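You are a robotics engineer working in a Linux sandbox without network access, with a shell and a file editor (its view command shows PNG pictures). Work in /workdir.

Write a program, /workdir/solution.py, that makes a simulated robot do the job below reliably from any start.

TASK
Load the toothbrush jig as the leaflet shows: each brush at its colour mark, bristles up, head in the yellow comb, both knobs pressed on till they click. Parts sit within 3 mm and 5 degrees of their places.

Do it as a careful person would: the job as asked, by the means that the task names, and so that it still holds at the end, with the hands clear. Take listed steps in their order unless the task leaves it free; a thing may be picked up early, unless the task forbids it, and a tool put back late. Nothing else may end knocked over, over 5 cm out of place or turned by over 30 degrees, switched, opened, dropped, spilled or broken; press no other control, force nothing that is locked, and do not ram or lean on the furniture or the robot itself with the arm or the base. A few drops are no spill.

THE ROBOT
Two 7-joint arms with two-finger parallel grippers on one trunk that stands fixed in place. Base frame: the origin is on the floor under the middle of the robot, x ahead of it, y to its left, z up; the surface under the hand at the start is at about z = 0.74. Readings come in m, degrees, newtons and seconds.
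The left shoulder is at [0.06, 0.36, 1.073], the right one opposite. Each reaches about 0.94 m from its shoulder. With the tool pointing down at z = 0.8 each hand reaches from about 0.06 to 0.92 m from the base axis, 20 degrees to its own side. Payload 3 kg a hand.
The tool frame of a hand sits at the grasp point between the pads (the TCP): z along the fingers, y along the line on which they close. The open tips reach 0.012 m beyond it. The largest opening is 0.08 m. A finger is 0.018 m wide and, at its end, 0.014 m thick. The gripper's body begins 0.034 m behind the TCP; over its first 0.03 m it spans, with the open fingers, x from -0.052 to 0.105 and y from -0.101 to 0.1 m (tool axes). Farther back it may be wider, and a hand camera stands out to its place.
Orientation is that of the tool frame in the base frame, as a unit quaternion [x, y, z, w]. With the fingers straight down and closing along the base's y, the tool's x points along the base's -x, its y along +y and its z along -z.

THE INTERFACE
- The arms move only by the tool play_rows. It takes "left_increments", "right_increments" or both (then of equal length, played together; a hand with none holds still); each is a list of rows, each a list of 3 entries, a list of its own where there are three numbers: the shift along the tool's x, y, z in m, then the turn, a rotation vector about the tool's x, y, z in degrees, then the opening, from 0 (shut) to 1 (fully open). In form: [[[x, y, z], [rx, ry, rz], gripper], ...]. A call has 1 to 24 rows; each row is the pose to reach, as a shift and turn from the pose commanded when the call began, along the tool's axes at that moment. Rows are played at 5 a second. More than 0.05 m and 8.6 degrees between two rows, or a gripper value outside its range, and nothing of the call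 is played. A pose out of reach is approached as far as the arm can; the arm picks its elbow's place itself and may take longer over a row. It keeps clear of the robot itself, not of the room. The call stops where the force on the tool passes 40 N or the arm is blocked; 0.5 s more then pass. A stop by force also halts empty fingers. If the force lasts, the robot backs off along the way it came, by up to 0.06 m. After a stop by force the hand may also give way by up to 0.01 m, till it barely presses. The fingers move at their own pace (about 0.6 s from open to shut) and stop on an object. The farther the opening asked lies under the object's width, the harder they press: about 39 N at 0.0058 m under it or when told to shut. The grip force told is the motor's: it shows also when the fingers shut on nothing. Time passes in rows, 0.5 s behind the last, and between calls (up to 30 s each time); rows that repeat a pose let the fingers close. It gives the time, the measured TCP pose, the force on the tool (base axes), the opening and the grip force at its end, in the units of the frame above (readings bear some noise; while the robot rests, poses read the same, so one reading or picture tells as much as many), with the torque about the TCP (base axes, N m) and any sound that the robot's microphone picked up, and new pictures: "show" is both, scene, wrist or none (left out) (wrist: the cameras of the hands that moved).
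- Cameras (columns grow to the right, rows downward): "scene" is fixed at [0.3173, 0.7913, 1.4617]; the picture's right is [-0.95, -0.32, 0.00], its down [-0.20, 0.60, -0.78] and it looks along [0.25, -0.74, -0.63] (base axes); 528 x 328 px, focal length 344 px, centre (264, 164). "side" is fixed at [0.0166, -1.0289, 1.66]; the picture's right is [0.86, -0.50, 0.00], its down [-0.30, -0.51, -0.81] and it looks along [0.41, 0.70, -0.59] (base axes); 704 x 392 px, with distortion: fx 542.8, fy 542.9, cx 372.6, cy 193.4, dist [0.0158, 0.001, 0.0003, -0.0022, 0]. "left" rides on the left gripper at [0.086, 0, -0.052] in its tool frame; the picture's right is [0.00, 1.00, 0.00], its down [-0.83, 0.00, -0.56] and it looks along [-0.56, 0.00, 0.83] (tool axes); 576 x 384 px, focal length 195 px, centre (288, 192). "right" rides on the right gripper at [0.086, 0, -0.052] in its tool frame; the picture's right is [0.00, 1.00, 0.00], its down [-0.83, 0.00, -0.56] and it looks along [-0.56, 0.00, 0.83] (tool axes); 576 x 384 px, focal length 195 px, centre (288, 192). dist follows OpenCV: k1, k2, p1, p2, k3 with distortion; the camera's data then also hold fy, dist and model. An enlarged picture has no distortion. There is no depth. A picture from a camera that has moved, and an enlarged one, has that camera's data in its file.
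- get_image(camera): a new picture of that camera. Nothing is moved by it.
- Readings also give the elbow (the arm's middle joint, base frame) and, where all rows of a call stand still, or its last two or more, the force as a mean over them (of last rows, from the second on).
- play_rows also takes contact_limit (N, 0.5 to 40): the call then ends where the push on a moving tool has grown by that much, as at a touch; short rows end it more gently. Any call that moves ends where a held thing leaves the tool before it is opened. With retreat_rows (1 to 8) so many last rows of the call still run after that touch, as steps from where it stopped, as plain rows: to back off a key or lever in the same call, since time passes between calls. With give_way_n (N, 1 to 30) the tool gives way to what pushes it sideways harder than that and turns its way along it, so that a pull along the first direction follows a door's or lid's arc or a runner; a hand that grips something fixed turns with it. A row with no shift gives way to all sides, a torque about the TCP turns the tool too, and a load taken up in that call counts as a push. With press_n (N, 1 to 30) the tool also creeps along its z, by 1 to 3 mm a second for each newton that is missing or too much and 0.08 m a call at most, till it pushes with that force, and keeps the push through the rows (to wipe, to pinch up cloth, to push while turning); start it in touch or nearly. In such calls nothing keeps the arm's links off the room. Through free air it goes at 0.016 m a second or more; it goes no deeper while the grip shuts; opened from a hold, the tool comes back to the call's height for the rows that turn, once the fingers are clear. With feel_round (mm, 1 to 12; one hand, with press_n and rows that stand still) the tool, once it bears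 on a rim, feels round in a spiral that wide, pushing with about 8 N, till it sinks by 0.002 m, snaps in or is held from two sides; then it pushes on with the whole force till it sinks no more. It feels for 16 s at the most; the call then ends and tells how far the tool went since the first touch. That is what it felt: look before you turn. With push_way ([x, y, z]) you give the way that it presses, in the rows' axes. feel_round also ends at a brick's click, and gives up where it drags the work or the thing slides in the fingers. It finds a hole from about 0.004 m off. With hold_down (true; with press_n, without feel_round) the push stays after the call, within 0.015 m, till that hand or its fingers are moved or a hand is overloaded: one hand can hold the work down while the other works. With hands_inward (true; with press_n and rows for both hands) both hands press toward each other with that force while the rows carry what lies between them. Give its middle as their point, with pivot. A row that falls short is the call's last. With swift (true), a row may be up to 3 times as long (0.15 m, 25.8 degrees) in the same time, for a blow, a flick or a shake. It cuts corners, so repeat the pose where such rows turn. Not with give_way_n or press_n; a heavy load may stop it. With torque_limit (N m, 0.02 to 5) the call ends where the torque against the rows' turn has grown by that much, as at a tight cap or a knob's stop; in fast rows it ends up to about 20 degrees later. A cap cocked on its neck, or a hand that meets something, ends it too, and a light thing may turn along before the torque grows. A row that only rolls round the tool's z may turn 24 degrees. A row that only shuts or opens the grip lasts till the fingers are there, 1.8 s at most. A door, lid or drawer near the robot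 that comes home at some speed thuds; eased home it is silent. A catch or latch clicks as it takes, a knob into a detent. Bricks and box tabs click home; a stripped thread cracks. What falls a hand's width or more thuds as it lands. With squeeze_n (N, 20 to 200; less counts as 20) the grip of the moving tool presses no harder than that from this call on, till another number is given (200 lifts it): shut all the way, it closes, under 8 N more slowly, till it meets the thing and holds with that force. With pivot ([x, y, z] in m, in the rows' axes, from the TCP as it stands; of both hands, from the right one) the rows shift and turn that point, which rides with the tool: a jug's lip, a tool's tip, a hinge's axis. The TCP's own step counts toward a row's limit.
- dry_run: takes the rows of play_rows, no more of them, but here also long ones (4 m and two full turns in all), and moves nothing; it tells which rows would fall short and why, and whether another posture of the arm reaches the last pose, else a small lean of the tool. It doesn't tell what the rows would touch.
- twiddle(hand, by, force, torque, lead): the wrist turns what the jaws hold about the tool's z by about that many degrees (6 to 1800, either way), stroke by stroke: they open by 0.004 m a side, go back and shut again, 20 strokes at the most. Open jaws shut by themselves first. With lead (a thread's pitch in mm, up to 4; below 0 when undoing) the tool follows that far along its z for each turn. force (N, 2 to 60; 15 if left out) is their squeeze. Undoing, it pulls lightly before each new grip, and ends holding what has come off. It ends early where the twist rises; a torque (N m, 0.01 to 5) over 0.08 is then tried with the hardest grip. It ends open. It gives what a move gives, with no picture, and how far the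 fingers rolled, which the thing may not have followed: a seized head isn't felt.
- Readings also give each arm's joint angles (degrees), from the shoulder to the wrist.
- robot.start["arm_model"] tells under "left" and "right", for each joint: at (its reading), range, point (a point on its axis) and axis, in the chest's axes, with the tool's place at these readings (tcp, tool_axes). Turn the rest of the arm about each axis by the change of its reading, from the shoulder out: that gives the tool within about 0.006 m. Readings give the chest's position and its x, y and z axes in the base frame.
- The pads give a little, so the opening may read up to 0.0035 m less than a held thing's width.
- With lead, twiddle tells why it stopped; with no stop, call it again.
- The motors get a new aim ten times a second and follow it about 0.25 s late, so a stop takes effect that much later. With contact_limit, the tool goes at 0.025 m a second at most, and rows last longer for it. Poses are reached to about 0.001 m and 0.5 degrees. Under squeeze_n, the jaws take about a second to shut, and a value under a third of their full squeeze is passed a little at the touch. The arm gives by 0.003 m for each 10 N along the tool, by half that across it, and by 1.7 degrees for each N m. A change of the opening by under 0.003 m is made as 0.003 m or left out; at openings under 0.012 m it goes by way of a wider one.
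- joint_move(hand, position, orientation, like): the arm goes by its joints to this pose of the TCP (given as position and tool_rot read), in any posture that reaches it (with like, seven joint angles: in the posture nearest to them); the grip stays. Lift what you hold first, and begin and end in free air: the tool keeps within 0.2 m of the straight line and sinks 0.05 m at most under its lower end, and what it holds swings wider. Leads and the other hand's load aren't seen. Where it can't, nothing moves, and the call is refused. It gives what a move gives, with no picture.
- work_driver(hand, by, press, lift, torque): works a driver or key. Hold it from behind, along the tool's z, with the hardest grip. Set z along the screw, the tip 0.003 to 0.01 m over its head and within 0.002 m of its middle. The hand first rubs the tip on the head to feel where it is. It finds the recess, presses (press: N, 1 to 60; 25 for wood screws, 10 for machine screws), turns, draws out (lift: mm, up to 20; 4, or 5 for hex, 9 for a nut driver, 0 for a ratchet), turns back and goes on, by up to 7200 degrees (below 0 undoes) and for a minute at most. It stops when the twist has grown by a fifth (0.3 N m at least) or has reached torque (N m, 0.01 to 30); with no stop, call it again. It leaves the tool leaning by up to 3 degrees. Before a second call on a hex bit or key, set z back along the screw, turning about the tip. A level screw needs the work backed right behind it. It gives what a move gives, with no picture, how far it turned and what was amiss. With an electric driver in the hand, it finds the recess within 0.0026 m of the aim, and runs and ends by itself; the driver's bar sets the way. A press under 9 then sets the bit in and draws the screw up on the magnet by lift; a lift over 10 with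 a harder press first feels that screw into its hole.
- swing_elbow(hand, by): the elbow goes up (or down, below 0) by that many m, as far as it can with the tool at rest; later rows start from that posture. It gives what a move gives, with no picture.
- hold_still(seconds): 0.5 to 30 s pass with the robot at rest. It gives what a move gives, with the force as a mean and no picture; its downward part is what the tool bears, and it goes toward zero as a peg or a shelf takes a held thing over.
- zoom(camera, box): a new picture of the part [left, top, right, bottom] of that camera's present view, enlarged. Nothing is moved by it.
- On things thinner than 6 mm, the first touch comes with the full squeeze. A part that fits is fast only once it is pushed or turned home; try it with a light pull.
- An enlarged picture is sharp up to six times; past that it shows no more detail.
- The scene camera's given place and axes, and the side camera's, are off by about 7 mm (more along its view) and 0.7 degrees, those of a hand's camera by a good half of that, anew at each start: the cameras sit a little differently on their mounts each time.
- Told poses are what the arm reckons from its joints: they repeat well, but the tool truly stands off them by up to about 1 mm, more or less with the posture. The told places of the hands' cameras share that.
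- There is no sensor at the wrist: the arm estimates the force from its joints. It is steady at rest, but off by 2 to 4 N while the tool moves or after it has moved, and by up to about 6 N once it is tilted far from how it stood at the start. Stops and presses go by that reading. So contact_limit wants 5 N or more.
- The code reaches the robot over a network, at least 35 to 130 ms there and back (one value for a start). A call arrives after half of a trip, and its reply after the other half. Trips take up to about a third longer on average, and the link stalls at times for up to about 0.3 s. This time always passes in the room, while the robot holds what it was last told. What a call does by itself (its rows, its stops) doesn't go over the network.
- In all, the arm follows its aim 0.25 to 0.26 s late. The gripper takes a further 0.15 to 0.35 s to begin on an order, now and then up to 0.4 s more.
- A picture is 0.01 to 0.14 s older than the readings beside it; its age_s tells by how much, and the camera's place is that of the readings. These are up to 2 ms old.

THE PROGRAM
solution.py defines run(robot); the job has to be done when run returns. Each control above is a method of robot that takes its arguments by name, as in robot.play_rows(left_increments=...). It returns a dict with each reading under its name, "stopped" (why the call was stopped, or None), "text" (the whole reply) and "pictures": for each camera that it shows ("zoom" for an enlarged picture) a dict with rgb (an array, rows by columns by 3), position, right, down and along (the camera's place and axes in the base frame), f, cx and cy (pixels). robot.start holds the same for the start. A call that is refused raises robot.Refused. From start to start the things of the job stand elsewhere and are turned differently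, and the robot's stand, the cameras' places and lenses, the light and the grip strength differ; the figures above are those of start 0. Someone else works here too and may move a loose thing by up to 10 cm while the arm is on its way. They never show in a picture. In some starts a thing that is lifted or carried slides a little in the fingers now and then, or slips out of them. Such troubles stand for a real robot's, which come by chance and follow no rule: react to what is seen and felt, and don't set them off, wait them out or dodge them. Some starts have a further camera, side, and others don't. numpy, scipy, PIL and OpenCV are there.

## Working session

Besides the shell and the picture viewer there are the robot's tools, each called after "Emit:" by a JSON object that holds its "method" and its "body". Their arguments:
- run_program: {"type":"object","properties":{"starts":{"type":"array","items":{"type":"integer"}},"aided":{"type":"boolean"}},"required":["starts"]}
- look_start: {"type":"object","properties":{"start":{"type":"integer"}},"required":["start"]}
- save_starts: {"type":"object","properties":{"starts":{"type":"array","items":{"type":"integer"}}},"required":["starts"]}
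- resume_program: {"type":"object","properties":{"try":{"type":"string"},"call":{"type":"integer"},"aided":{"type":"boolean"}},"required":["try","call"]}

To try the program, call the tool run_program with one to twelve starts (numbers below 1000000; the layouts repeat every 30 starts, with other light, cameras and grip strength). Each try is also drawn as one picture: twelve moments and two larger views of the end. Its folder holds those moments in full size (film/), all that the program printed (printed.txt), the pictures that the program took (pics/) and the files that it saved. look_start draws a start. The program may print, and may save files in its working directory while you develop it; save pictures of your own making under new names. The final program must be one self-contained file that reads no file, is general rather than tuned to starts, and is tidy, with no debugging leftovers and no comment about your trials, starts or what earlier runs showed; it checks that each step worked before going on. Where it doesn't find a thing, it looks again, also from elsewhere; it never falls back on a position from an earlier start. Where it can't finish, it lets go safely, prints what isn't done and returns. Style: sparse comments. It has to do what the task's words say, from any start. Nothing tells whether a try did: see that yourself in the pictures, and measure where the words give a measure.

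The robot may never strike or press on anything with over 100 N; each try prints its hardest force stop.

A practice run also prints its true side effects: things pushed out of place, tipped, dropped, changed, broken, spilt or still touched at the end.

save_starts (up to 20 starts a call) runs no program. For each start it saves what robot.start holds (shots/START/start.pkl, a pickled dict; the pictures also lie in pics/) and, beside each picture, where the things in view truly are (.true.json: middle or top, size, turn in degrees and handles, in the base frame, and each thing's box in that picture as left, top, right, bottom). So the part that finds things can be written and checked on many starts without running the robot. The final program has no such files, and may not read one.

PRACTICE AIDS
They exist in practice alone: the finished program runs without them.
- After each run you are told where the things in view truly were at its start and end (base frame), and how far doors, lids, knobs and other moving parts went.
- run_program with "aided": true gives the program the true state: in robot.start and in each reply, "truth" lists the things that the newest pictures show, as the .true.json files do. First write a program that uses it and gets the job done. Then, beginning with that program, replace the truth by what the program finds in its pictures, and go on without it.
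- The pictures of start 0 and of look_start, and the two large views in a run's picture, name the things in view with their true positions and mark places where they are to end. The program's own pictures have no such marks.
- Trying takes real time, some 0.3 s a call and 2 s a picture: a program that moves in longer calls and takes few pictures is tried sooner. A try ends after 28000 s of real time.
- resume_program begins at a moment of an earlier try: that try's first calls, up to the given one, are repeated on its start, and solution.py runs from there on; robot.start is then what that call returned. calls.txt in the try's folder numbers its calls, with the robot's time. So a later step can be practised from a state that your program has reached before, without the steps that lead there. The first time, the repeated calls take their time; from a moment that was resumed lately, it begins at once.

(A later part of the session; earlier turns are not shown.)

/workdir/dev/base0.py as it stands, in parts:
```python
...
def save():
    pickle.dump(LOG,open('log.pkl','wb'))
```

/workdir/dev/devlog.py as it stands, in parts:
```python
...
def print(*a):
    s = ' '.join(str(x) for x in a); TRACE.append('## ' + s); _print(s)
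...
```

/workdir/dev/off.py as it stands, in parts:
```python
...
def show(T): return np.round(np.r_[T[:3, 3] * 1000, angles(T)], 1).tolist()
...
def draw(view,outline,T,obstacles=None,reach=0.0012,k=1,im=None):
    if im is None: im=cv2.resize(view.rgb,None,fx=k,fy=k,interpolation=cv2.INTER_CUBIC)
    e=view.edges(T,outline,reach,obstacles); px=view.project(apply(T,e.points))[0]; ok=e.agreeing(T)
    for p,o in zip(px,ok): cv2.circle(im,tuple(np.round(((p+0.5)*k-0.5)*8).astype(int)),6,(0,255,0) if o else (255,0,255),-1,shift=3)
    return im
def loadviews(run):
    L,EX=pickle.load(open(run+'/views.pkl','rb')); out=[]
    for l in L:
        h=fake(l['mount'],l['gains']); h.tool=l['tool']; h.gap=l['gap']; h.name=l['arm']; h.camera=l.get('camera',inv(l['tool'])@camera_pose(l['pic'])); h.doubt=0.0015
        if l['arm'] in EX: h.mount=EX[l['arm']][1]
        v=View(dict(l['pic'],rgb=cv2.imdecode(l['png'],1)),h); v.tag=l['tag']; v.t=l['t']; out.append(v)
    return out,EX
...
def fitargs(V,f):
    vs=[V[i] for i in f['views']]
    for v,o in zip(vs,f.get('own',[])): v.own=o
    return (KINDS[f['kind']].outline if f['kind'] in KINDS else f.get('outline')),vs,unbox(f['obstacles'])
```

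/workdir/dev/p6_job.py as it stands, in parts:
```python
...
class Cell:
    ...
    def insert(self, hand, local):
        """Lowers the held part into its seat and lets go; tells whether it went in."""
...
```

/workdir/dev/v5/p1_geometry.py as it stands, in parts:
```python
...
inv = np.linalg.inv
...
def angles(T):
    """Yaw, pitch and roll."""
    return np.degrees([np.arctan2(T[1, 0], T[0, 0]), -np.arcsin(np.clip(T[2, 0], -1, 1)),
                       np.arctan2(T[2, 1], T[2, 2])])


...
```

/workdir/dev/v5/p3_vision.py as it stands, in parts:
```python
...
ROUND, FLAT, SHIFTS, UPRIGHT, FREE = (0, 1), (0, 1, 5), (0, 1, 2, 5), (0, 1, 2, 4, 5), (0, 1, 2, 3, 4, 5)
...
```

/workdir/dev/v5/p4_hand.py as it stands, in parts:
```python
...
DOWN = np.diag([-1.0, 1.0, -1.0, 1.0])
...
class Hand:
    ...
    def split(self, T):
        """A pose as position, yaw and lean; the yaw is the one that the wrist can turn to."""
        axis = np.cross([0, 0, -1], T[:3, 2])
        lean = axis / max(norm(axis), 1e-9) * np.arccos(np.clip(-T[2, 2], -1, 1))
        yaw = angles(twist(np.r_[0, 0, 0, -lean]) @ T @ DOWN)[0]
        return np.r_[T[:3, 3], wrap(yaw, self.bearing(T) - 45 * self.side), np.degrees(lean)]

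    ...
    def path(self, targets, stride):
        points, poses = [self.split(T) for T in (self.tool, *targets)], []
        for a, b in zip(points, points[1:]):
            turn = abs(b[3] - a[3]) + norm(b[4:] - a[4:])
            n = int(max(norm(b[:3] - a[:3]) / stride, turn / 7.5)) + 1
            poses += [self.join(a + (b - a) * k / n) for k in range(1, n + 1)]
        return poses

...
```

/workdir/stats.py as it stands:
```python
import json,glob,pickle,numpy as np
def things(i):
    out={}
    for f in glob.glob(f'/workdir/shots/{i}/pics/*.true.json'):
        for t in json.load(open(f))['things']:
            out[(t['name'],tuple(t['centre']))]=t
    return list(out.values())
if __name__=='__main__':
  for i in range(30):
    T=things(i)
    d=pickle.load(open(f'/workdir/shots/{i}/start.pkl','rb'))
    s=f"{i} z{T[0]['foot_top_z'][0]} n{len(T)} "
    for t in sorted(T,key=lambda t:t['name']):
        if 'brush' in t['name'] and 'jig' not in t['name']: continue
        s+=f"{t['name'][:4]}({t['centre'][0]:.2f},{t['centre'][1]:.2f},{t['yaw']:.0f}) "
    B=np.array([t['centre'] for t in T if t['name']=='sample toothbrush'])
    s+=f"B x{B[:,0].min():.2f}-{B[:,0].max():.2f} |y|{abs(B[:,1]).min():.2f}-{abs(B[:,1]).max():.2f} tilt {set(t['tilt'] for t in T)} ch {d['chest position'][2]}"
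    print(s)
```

View /workdir/pics/m1.png

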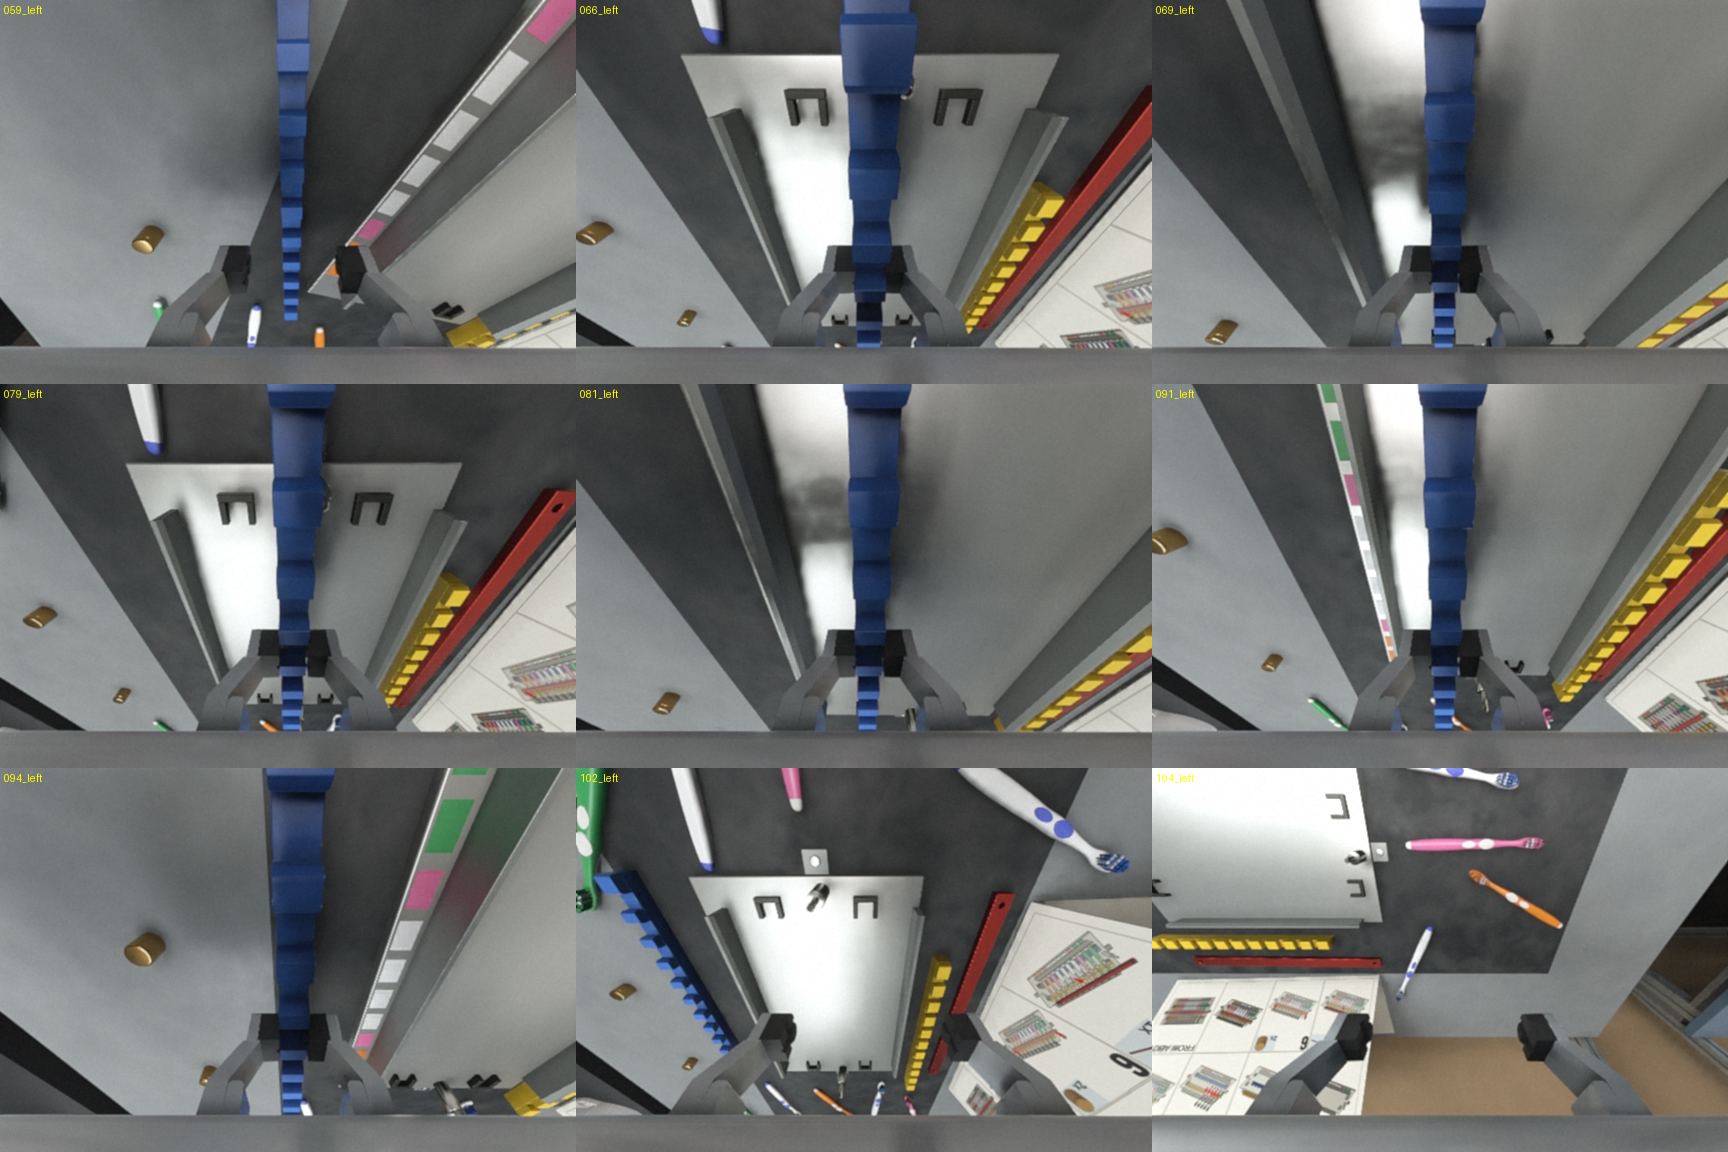

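```bash
cd /workdir/runs/041_start103/pics; cat > /tmp/mont.py <<'E'
import sys,glob
from PIL import Image, ImageDraw
def mont(names,out,cols=4,w=432,h=288):
    M=Image.new('RGB',(cols*w,((len(names)+cols-1)//cols)*h))
    for i,n in enumerate(names):
        im=Image.open(n).convert('RGB').resize((w,h)); ImageDraw.Draw(im).text((4,4),n.split('/')[-1],fill=(255,255,0)); M.paste(im,((i%cols)*w,(i//cols)*h))
    M.save(out)
r,a,b=sys.argv[1],int(sys.argv[2]),int(sys.argv[3])
N=[f for f in sorted(glob.glob(f'/workdir/runs/{r}/pics/*.png'),key=lambda f:int(f.split('/')[-1].split('_')[0])) if a<=int(f.split('/')[-1].split('_')[0])<=b]
mont(N,'/workdir/pics/m1.png')
E
python3 /tmp/mont.py 041_start103 359 452
```

```text
(no output)
```

View /workdir/pics/m1.png

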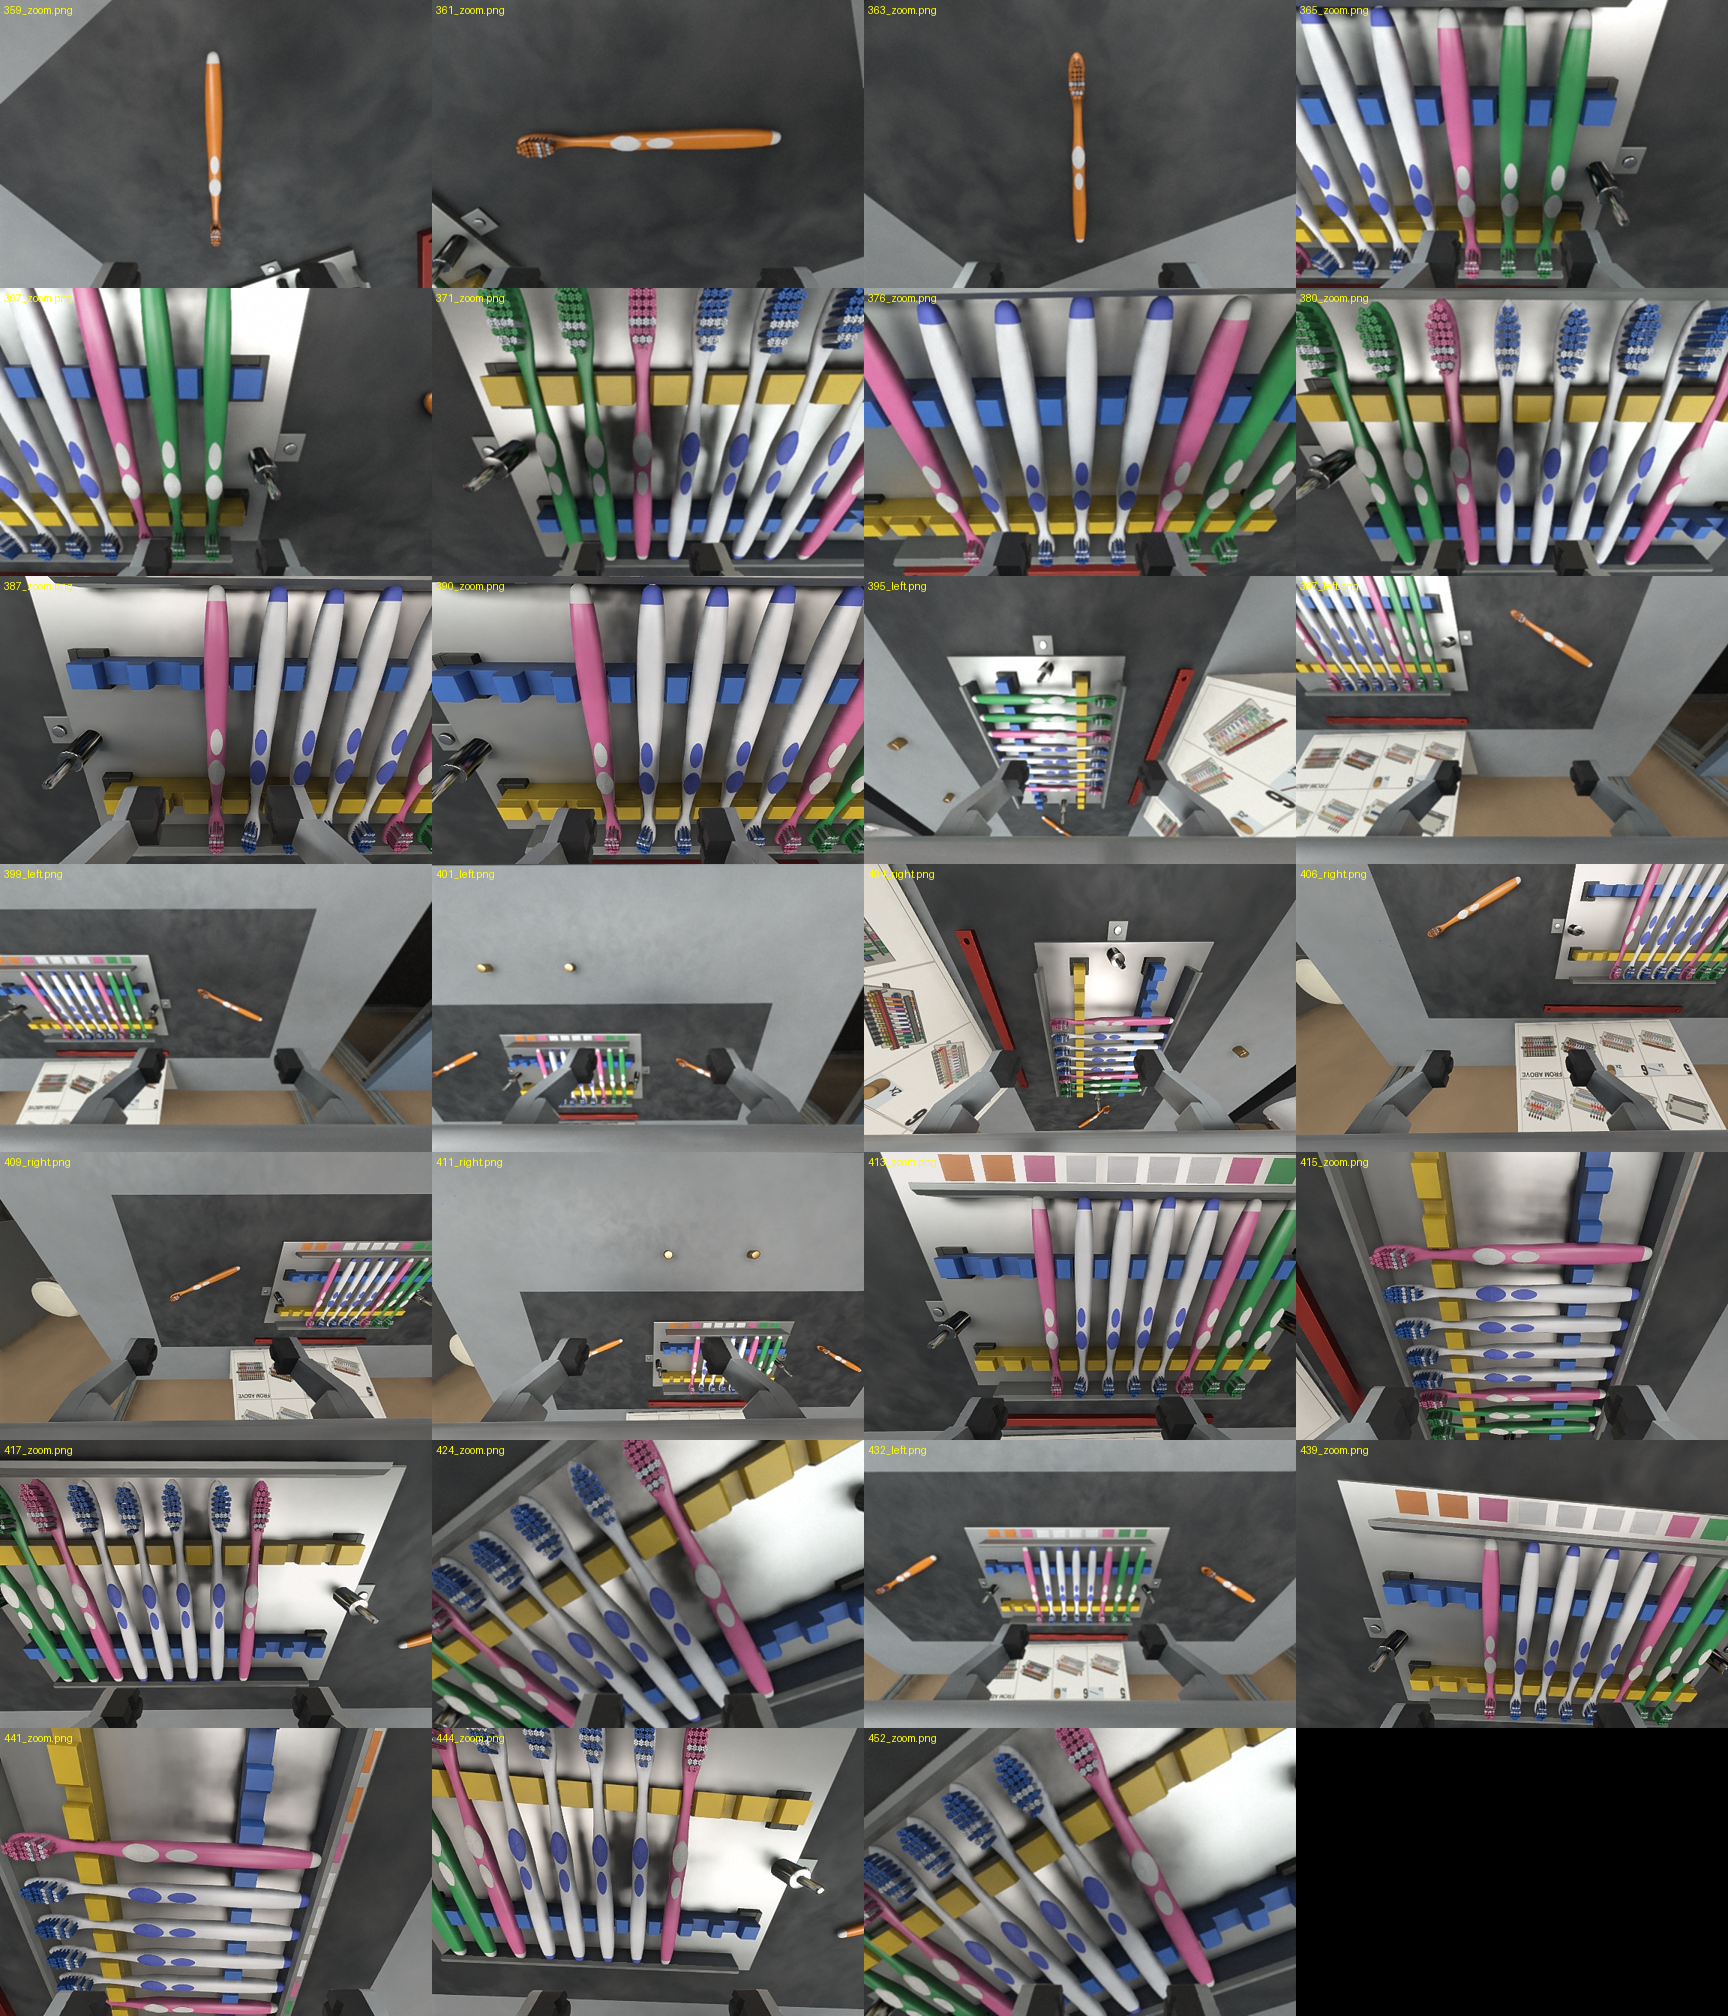

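```bash
cd /workdir/dev; cat /workdir/runs/041_start103/pics/390_zoom.json; echo; cat /workdir/runs/041_start103/pics/000_right.json; cat off.py | head -40; cat devlog.py; grep -c "does not lie" ../runs/0[34]*/printed.txt | grep -v ":0"; grep -h "does not lie" ../runs/0[34]*/printed.txt | sort | uniq -c; python3 /tmp/mont.py 041_start103 462 548
```

```text
{"position": [0.5872, 0.0056, 0.8857], "right": [-0.0035, 1.0, -0.001], "down": [0.823, 0.0035, 0.5681], "along": [0.5681, 0.0012, -0.823], "f": 307.0, "cx": 291.1, "cy": 221.9, "age_s": 0.029}
{"position": [0.4051, -0.2449, 1.0821], "right": [-0.0003, 1.0, -0.0001], "down": [0.8275, 0.0003, 0.5615], "along": [0.5615, 0.0, -0.8275], "f": 195.1, "cx": 288.0, "cy": 192.0, "age_s": 0.023}"""offline helpers"""
import sys,glob,pickle,types,time,json
sys.path.insert(0,'/workdir/dev'); sys.path.insert(0,'/workdir')
from mont import mont
src=''.join(open(f).read() for f in sorted(glob.glob('/workdir/dev/p[0-9]*.py')))
exec(compile(src,'/tmp/all.py','exec'),globals()); open('/tmp/all.py','w').write(src)
np.set_printoptions(precision=3,suppress=True,linewidth=170)
NOTES=[]
def note(*a): NOTES.append(' '.join(str(x) for x in a))
def show(T): return np.round(np.r_[T[:3, 3] * 1000, angles(T)], 1).tolist()
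def fake(mount=None,gains=None):
    return types.SimpleNamespace(mount=np.eye(4) if mount is None else mount,gains=np.ones(3,np.float32) if gains is None else gains,doubt=0.004,tool=np.eye(4),gap=0.08)
def mkview(l,hand):
    T=np.eye(4); T[:3,:3]=Rotation.from_quat(l['q']).as_matrix(); T[:3,3]=l['p']
    hand.tool=T; hand.gap=l['gap']; v=View(l['pic'],hand); v.tag=l.get('tag'); return v
def draw(view,outline,T,obstacles=None,reach=0.0012,k=1,im=None):
    if im is None: im=cv2.resize(view.rgb,None,fx=k,fy=k,interpolation=cv2.INTER_CUBIC)
    e=view.edges(T,outline,reach,obstacles); px=view.project(apply(T,e.points))[0]; ok=e.agreeing(T)
    for p,o in zip(px,ok): cv2.circle(im,tuple(np.round(((p+0.5)*k-0.5)*8).astype(int)),6,(0,255,0) if o else (255,0,255),-1,shift=3)
    return im
def loadviews(run):
    L,EX=pickle.load(open(run+'/views.pkl','rb')); out=[]
    for l in L:
        h=fake(l['mount'],l['gains']); h.tool=l['tool']; h.gap=l['gap']; h.name=l['arm']; h.camera=l.get('camera',inv(l['tool'])@camera_pose(l['pic'])); h.doubt=0.0015
        if l['arm'] in EX: h.mount=EX[l['arm']][1]
        v=View(dict(l['pic'],rgb=cv2.imdecode(l['png'],1)),h); v.tag=l['tag']; v.t=l['t']; out.append(v)
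    return out,EX
from stats import things
def truthkind(t):
    return {'handle comb':COMBS['blue'],'neck comb':COMBS['yellow'],'keeper bar':BAR,'push knob':KNOB}.get(t['name'])
STOCK=[(COMBS['blue'],1),(COMBS['yellow'],1),(BAR,1),(KNOB,2),(BRUSHES['green'],2),(BRUSHES['pink'],2),(BRUSHES['orange'],2),(BRUSHES['white'],4)]

KINDS={k.name+(str(n) if n else ''):k for b in [*BRUSHES.values(), *COMBS.values(), BAR, KNOB] for n,k in enumerate(b.stances)}
def unbox(d):
    if d is None: return None
    b=Boxes.__new__(Boxes); b.__dict__.update(d); return b
def fitlist(EX,kind=None):
    return [(i,f) for i,f in enumerate(EX['fits']) if kind is None or kind in f['kind']]
def fitargs(V,f):
    vs=[V[i] for i in f['views']]


# ---- development only
import pickle, time
VIEWS = []
_view_init = View.__init__
def _logged(self, picture, hand):
    _view_init(self, picture, hand)
    ok, jpg = cv2.imencode('.png', picture['rgb'])
    VIEWS.append(dict(arm=hand.name, tool=self.tool, gap=self.gap, mount=hand.mount.copy(), camera=hand.camera, gains=hand.gains, t=hand.reply.get('time_s'),
                      pic={k: v for k, v in picture.items() if k != 'rgb'}, png=jpg, tag=TAG[0]))
    self.index = len(VIEWS) - 1; self.t = hand.reply.get('time_s')
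TAG = ['']
View.__init__ = _logged
_read = Hand.read
TRACE = []
def _read2(self, reply):
    _read(self, reply); self.reply = reply; self.force = np.array(reply[self.name + "_force"])
    extra = [l for l in reply['text'].split('\n') if not l.startswith(('time_s', 'left_', 'right_', 'chest', 'left joints', 'right joints'))]
    if not reply.get('pictures') or not TRACE: TRACE.append(f"{reply['time_s']:.1f} {self.name[0]} {np.round(self.tool[:3,3]*1000,1).tolist()} {np.round(self.split(self.tool)[3:6],1).tolist()} gap {self.gap*1000:.1f} grip {reply[self.name+'_grip_force']} F {self.force.tolist()} M {reply[self.name+'_moment']} q {[round(q) for q in reply[self.name+'_joint angles']]} v{len(VIEWS)} {' | '.join(extra)}")
Hand.read = _read2
_print = print
def print(*a):
    s = ' '.join(str(x) for x in a); TRACE.append('## ' + s); _print(s)
def note(*a):
    TRACE.append('#  ' + ' '.join(str(np.round(x, 4).tolist()) if isinstance(x, (np.ndarray, np.floating)) else str(x) for x in a))
def show(T):
    return np.round(np.r_[T[:3, 3] * 1000, angles(T)], 2).tolist()
EXTRA = {}
_run = run
def run(robot):
    t0 = time.time()
    try:
        _run(robot)
    finally:
        _print('real', round(time.time() - t0), 'cpu', round(time.process_time()))
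        pickle.dump((VIEWS, EXTRA), open('views.pkl', 'wb'))
        open('trace.txt', 'w').write('\n'.join(TRACE))
FITS = []
_fit = fit
def fit(outline, T, views, freedom=FLAT, obstacles=None, reaches=(5, 2.5, 1.2)):
    S, a = _fit(outline, T, views, freedom, obstacles, reaches)
    kind = [k.name + (str(n) if n else '') for b in [*BRUSHES.values(), *COMBS.values(), BAR, KNOB] for n, k in enumerate(b.stances) if k.outline is outline]
    FITS.append(dict(kind=kind[0] if kind else 'jig', T=T.copy(), S=S.copy(), a=a, views=[v.index for v in views], freedom=freedom, outline=None if kind else outline, own=[list(v.own) for v in views], t=views[-1].t,
                     obstacles=None if obstacles is None else vars(obstacles), reaches=reaches))
    return S, a
EXTRA['fits'] = FITS
../runs/037_start67/printed.txt:1
../runs/037_start70/printed.txt:1
../runs/037_start73/printed.txt:1
../runs/039_start82/printed.txt:1
../runs/040_start86/printed.txt:1
../runs/041_start103/printed.txt:1
../runs/041_start110/printed.txt:1
      3 Looking again: the green brush does not lie as it was put.
      4 Looking again: the white brush does not lie as it was put.
```

View /workdir/pics/m1.png

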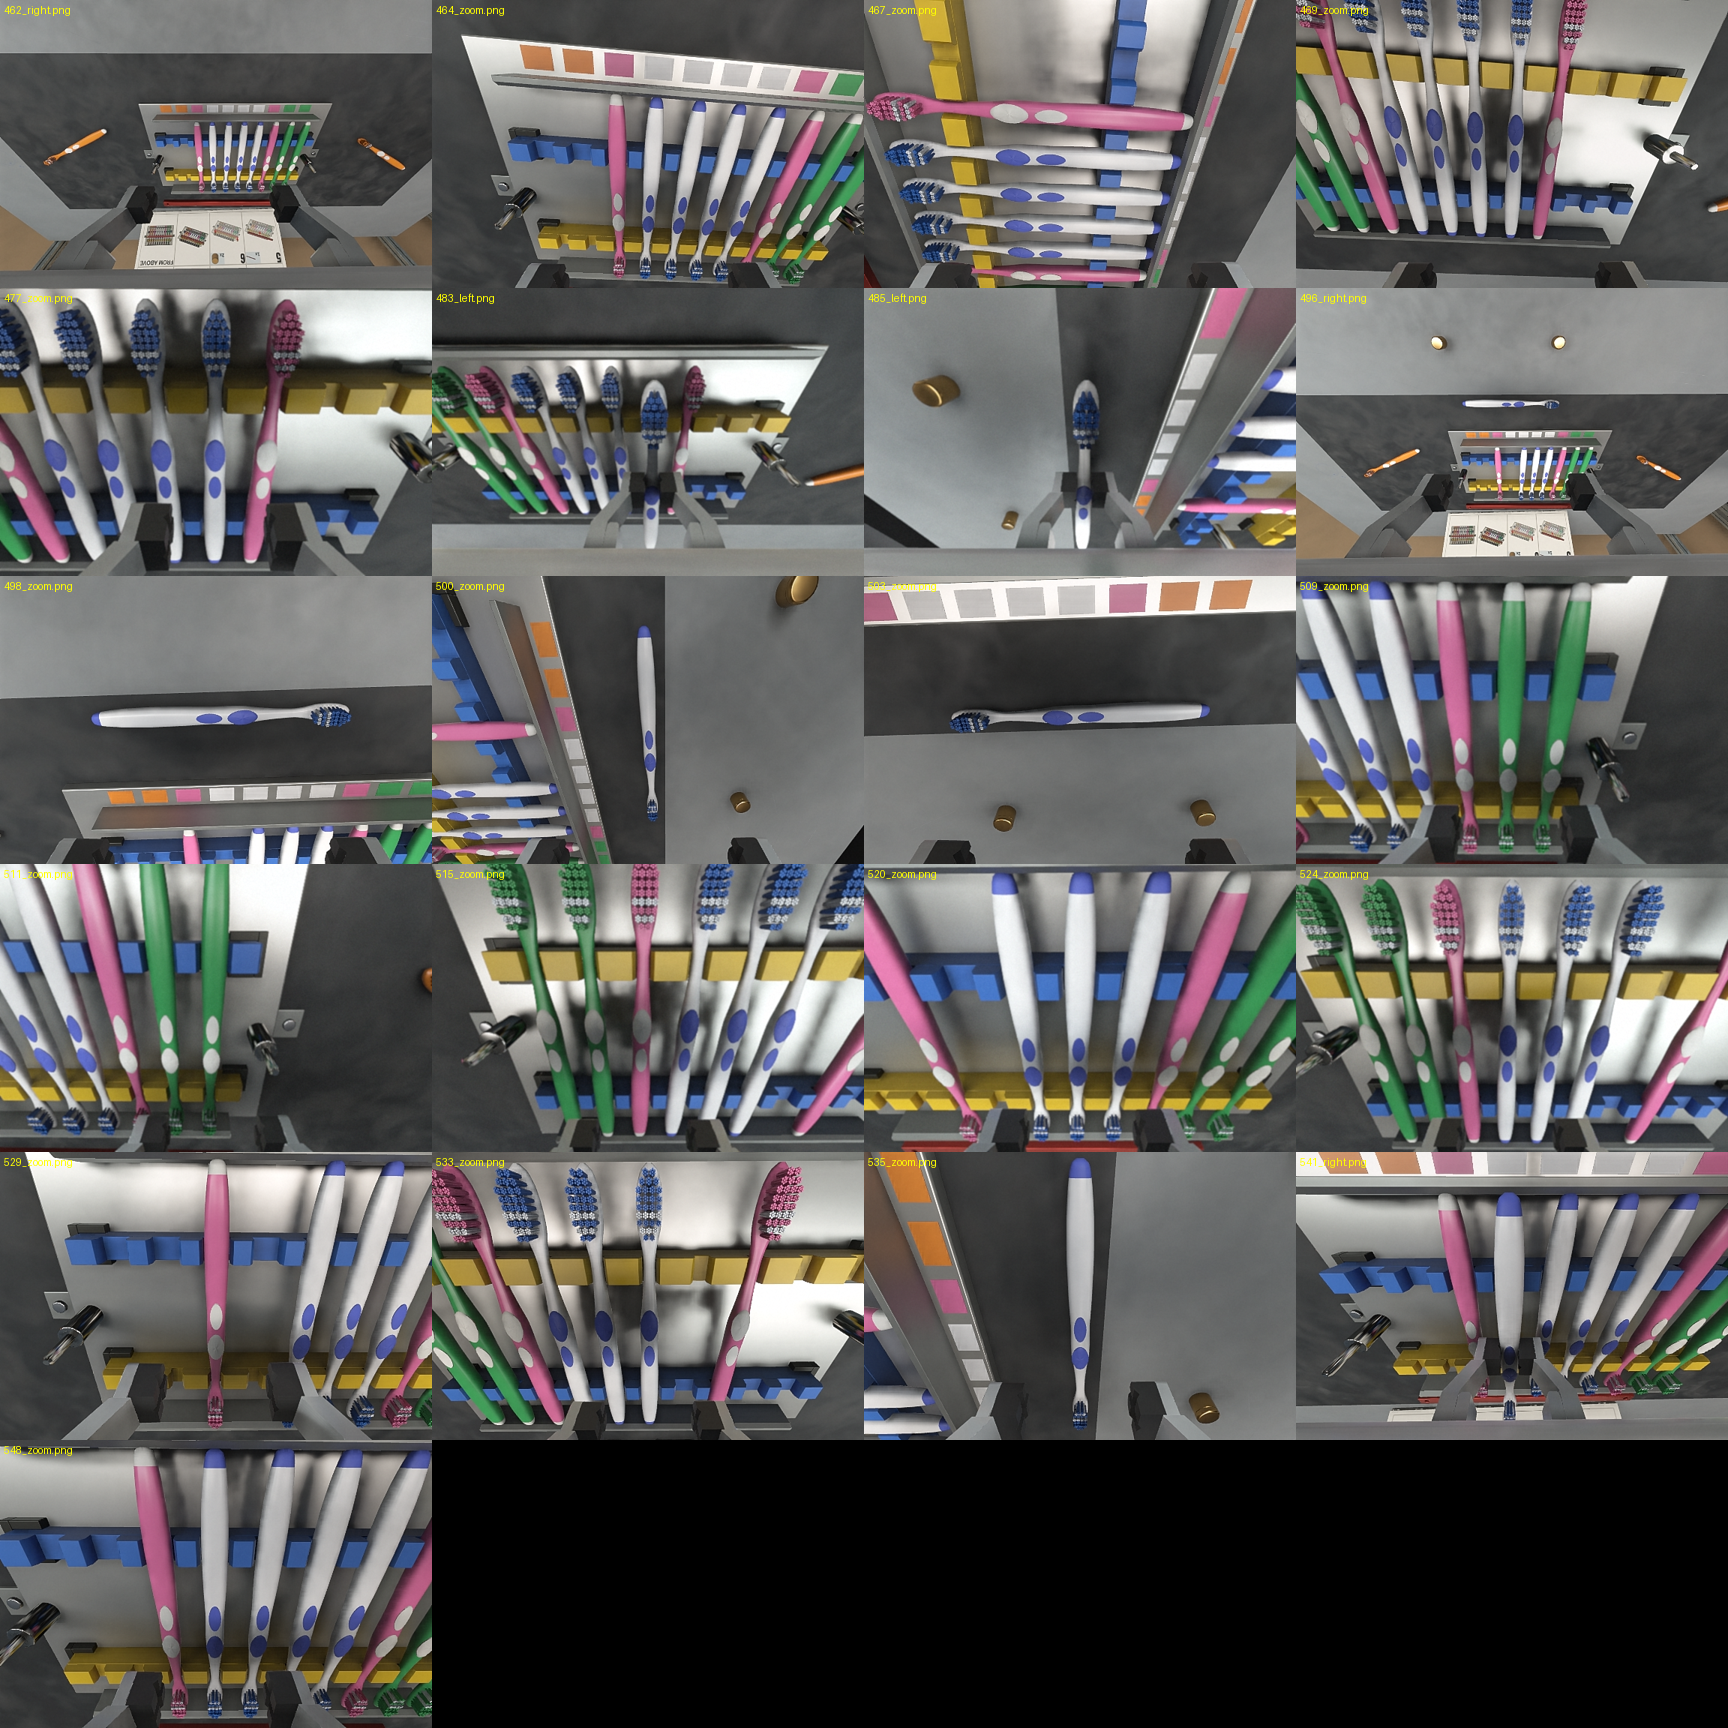

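```bash
cd /workdir/dev; tail -n +41 off.py; cat vf.py; cat > /tmp/wc.py <<'E'
import sys; sys.path.insert(0,'/workdir/dev')
from off import *
import re
rows=[]
for run in sorted(glob.glob('/workdir/runs/042*')+glob.glob('/workdir/runs/040*')+glob.glob('/workdir/runs/039*')):
    V,EX=loadviews(run); F=EX['fits']
    for i,f in enumerate(F[:-1]):
        g=F[i+1]
        if f['kind']=='white brush' and g['kind']=='white brush' and tuple(f['freedom'])==FLAT and list(g['freedom'])==[0,1,2,4,5] and tuple(f['reaches'])==(5,2.5,1.2) and len(f['own'][0])==1 and abs(f['T'][2,3]-0.766)<0.003:
            v=V[f['views'][0]]
            rows.append((run[-11:],i,v.hand.name,round(angles(v.tool@DOWN)[0]),round(f['a'],2),show(inv(f['T'])@f['S']),round(g['a'],2),show(inv(g['T'])@g['S'])))
pickle.dump(rows,open('/tmp/rows.pkl','wb'))
print(len(rows))
for r in rows:
    if r[4]<0.79 or r[6]>r[4]+0.07: print(r)
E
python3 /tmp/wc.py | cut -c1-170 | tail -70
```

```text
    for v,o in zip(vs,f.get('own',[])): v.own=o
    return (KINDS[f['kind']].outline if f['kind'] in KINDS else f.get('outline')),vs,unbox(f['obstacles'])
from off import *
V,EX=loadviews('/workdir/runs/'+sys.argv[1])
if len(sys.argv)==2 or not sys.argv[2].isdigit():
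    print(' '.join(f"{i}:{f['kind'][:7]}/{len(f['freedom'])}/v{f['views'][-1]}/{f['a']:.2f}" for i,f in fitlist(EX,(sys.argv+[None])[2]) if f['views'][-1]>21 or len(sys.argv)>3))
else:
    ims=[];lab=[]
    for i in map(int,sys.argv[2:]):
        f=EX['fits'][i]; O,vs,ob=fitargs(V,f)
        O=O or jig_outline('green green pink white white white white pink orange orange'.split())
        for v in vs: ims.append(draw(v,O,f['S'],ob,k=1)); lab.append(f"{i} {f['kind']} v{V.index(v)} {f['a']:.2f}")
    mont(ims,'/workdir/pics/v.png',3 if len(ims)>4 else 2,lab)
298
('039_start79', 317, 'left', 180, np.float64(0.74), [-0.2, -0.1, 0.0, 0.1, -0.0, 0.0], np.float64(0.75), [0.3, -0.1, 1.1, 0.0, -0.3, 0.0])
('039_start79', 445, 'left', 180, np.float64(0.73), [-0.1, -0.2, 0.0, -0.5, -0.0, 0.0], np.float64(0.74), [0.3, -0.3, 0.9, -0.5, -0.3, -0.0])
('039_start79', 488, 'left', 180, np.float64(0.74), [-0.3, 0.6, 0.0, -0.3, -0.0, 0.0], np.float64(0.76), [0.1, 0.6, 1.0, -0.2, -0.2, -0.0])
('039_start79', 524, 'left', 180, np.float64(0.73), [-0.1, 0.4, 0.0, -0.3, -0.0, 0.0], np.float64(0.75), [0.3, 0.4, 1.0, -0.3, -0.2, -0.0])
('039_start79', 560, 'left', 180, np.float64(0.75), [-0.2, 0.5, 0.0, -0.3, -0.0, 0.0], np.float64(0.76), [0.2, 0.5, 0.9, -0.3, -0.3, -0.0])
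('039_start79', 596, 'left', 180, np.float64(0.76), [-0.0, 0.5, 0.0, -0.3, -0.0, 0.0], np.float64(0.77), [0.3, 0.5, 1.0, -0.3, -0.3, -0.0])
('039_start79', 632, 'left', -180, np.float64(0.75), [-0.1, 0.6, 0.0, -0.3, -0.0, 0.0], np.float64(0.76), [0.1, 0.6, 0.6, -0.3, -0.1, -0.0])
('039_start79', 668, 'left', 180, np.float64(0.74), [-0.3, 0.4, 0.0, -0.3, -0.0, 0.0], np.float64(0.75), [0.1, 0.4, 1.0, -0.3, -0.3, -0.0])
('039_start79', 704, 'left', 180, np.float64(0.73), [-0.2, 0.4, 0.0, -0.3, -0.0, 0.0], np.float64(0.74), [0.3, 0.4, 1.1, -0.3, -0.2, -0.0])
('039_start79', 740, 'left', 180, np.float64(0.75), [-0.3, 0.3, 0.0, -0.2, -0.0, 0.0], np.float64(0.75), [0.1, 0.3, 0.9, -0.3, -0.2, -0.0])
('039_start79', 776, 'left', 180, np.float64(0.74), [-0.1, 0.1, 0.0, -0.3, -0.0, 0.0], np.float64(0.75), [0.3, 0.1, 0.9, -0.3, -0.3, -0.0])
('039_start79', 812, 'left', 180, np.float64(0.75), [-0.2, 0.4, 0.0, -0.3, -0.0, 0.0], np.float64(0.75), [0.2, 0.4, 1.0, -0.3, -0.2, -0.0])
('039_start79', 848, 'left', 180, np.float64(0.75), [-0.2, 0.7, 0.0, -0.3, -0.0, 0.0], np.float64(0.76), [0.2, 0.7, 0.9, -0.3, -0.3, 0.0])
('039_start80', 631, 'left', 0, np.float64(0.84), [-0.0, -0.4, 0.0, -0.3, -0.0, 0.0], np.float64(0.91), [-0.1, -0.4, 0.7, -0.3, -3.3, 0.0])
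('039_start80', 1709, 'left', 179, np.float64(0.78), [0.8, 1.1, 0.0, 0.4, -0.0, 0.0], np.float64(0.8), [0.7, 1.1, -0.3, 0.4, 0.4, 0.0])
('039_start81', 477, 'left', 179, np.float64(0.77), [0.0, 1.2, 0.0, -0.2, -0.0, 0.0], np.float64(0.78), [-0.2, 1.2, -0.5, -0.2, 0.5, -0.0])
('039_start81', 717, 'left', 180, np.float64(0.75), [-0.1, 1.0, 0.0, -0.2, -0.0, 0.0], np.float64(0.77), [-0.1, 1.0, -0.2, -0.2, 0.5, -0.0])
('039_start81', 837, 'left', 180, np.float64(0.78), [0.2, 1.1, 0.0, -0.3, -0.0, 0.0], np.float64(0.77), [0.0, 1.1, -0.4, -0.2, 0.5, -0.0])
('039_start81', 839, 'right', 180, np.float64(0.78), [0.2, 0.3, 0.0, 0.4, -0.0, 0.0], np.float64(0.81), [0.3, 0.3, 0.2, 0.4, 0.2, 0.0])
('039_start81', 957, 'left', 180, np.float64(0.75), [-0.0, 1.1, 0.0, -0.2, -0.0, 0.0], np.float64(0.77), [-0.2, 1.1, -0.3, -0.2, 0.5, -0.0])
('039_start81', 959, 'right', 180, np.float64(0.78), [0.4, 0.1, 0.0, 0.4, -0.0, 0.0], np.float64(0.8), [0.5, 0.1, 0.1, 0.4, 0.2, 0.0])
('039_start81', 1077, 'left', 180, np.float64(0.77), [0.1, 1.1, 0.0, -0.2, -0.0, 0.0], np.float64(0.78), [0.1, 1.1, -0.3, -0.3, 0.5, -0.0])
('039_start81', 1197, 'left', 180, np.float64(0.77), [0.0, 1.2, 0.0, -0.2, -0.0, 0.0], np.float64(0.78), [-0.1, 1.2, -0.5, -0.2, 0.5, -0.0])
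('039_start81', 1254, 'right', 180, np.float64(0.78), [-0.6, -0.6, 0.0, 0.9, -0.0, 0.0], np.float64(0.81), [-0.5, -0.6, 0.1, 1.0, 0.3, 0.0])
('039_start82', 429, 'left', -180, np.float64(0.59), [0.4, 1.7, 0.0, -0.2, -0.0, 0.0], np.float64(0.63), [1.7, 1.7, 2.4, -0.2, -0.2, -0.0])
('039_start82', 624, 'right', 180, np.float64(0.75), [0.6, 0.4, 0.0, -0.4, -0.0, 0.0], np.float64(0.78), [0.9, 0.4, 0.1, -0.4, 0.6, -0.0])
('039_start83', 405, 'left', 0, np.float64(0.78), [0.4, -0.2, 0.0, 0.5, -0.0, 0.0], np.float64(0.79), [3.1, -0.2, -4.5, 0.7, -2.0, -0.0])
('039_start83', 466, 'left', 0, np.float64(0.75), [0.7, 1.4, 0.0, -0.3, -0.0, 0.0], np.float64(0.84), [3.8, 1.4, -4.3, -0.2, -3.0, 0.0])
('039_start83', 471, 'left', 0, np.float64(0.77), [-0.6, -0.0, 0.0, 0.4, -0.0, 0.0], np.float64(0.87), [1.9, -0.1, -2.9, 0.6, -3.3, -0.0])
('039_start83', 481, 'left', 1, np.float64(0.8), [-0.6, -0.2, 0.0, 0.2, -0.0, 0.0], np.float64(0.94), [1.5, -0.2, -2.7, 0.2, -2.6, -0.0])
('039_start83', 501, 'left', 0, np.float64(0.78), [-0.5, -0.2, 0.0, 0.1, -0.0, 0.0], np.float64(0.87), [1.8, -0.2, -3.5, 0.2, -1.3, -0.0])
('039_start83', 503, 'left', 0, np.float64(0.77), [-0.2, 0.0, 0.0, -0.4, -0.0, 0.0], np.float64(0.77), [-0.2, 0.0, -0.0, -0.4, -0.2, 0.0])
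('039_start83', 543, 'left', 0, np.float64(0.79), [-0.3, 0.1, 0.0, -0.3, -0.0, 0.0], np.float64(0.87), [1.8, 0.1, -3.3, -0.2, -1.1, 0.0])
('040_start84', 288, 'left', 179, np.float64(0.72), [-0.2, 1.0, 0.0, -0.0, -0.0, 0.0], np.float64(0.74), [-0.2, 1.0, -0.6, -0.0, 0.8, 0.0])
('040_start84', 328, 'left', 0, np.float64(0.84), [0.6, 0.1, 0.0, 0.0, -0.0, 0.0], np.float64(0.94), [3.1, 0.1, -3.2, 0.2, -4.3, -0.0])
('040_start84', 333, 'left', 0, np.float64(0.85), [0.1, -0.2, 0.0, 0.0, -0.0, 0.0], np.float64(0.95), [1.9, -0.2, -2.4, 0.1, -3.2, -0.0])
('040_start86', 618, 'left', 0, np.float64(0.76), [-0.1, 0.1, 0.0, 0.0, -0.0, 0.0], np.float64(0.94), [2.3, 0.2, -3.7, -0.1, -2.1, 0.0])
('040_start86', 625, 'left', 0, np.float64(0.75), [0.9, 0.3, 0.0, -0.2, -0.0, 0.0], np.float64(0.94), [3.4, 0.4, -3.5, -0.3, -3.2, 0.0])
('040_start87', 368, 'right', 0, np.float64(0.84), [0.7, -0.3, 0.0, -0.1, -0.0, 0.0], np.float64(0.91), [2.6, -0.3, -3.4, -0.3, -1.3, 0.0])
('040_start87', 467, 'right', 0, np.float64(0.83), [0.9, -0.1, 0.0, -0.1, -0.0, 0.0], np.float64(0.94), [3.0, -0.2, -3.2, -0.2, -2.0, 0.0])
('040_start87', 472, 'right', 0, np.float64(0.86), [1.1, -0.1, 0.0, -0.3, -0.0, 0.0], np.float64(0.97), [3.2, -0.2, -2.8, -0.4, -3.4, 0.0])
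('040_start87', 506, 'right', 0, np.float64(0.87), [0.6, -0.9, 0.0, -0.1, -0.0, 0.0], np.float64(0.96), [1.8, -0.9, -1.5, -0.1, -2.2, 0.0])
('040_start88', 493, 'left', 0, np.float64(0.87), [0.6, 0.5, 0.0, 0.1, -0.0, 0.0], np.float64(0.96), [3.5, 0.4, -4.2, 0.3, -4.4, -0.0])
```

```bash
cd /workdir/dev; cat > /tmp/wd.py <<'E'
import sys; sys.path.insert(0,'/workdir/dev')
from off import *
ims=[];lab=[]
for run,idx in (('040_start86',(618,619)),('040_start87',(467,468)),('039_start79',(488,)),('039_start82',(429,))):
    V,EX=loadviews('/workdir/runs/'+run)
    for i in idx:
        f=EX['fits'][i]; O,vs,ob=fitargs(V,f)
        im=draw(vs[0],O,f['S'],ob,k=2)
        ims.append(im[:,376:776]); lab.append(f"{run[-2:]} {i} {f['a']:.2f}")
mont(ims,'/workdir/pics/v.png',6,lab)
E
python3 /tmp/wd.py; python3 -c "
from PIL import Image; print(Image.open('/workdir/pics/v.png').size)"
```

```text
(2400, 768)
```

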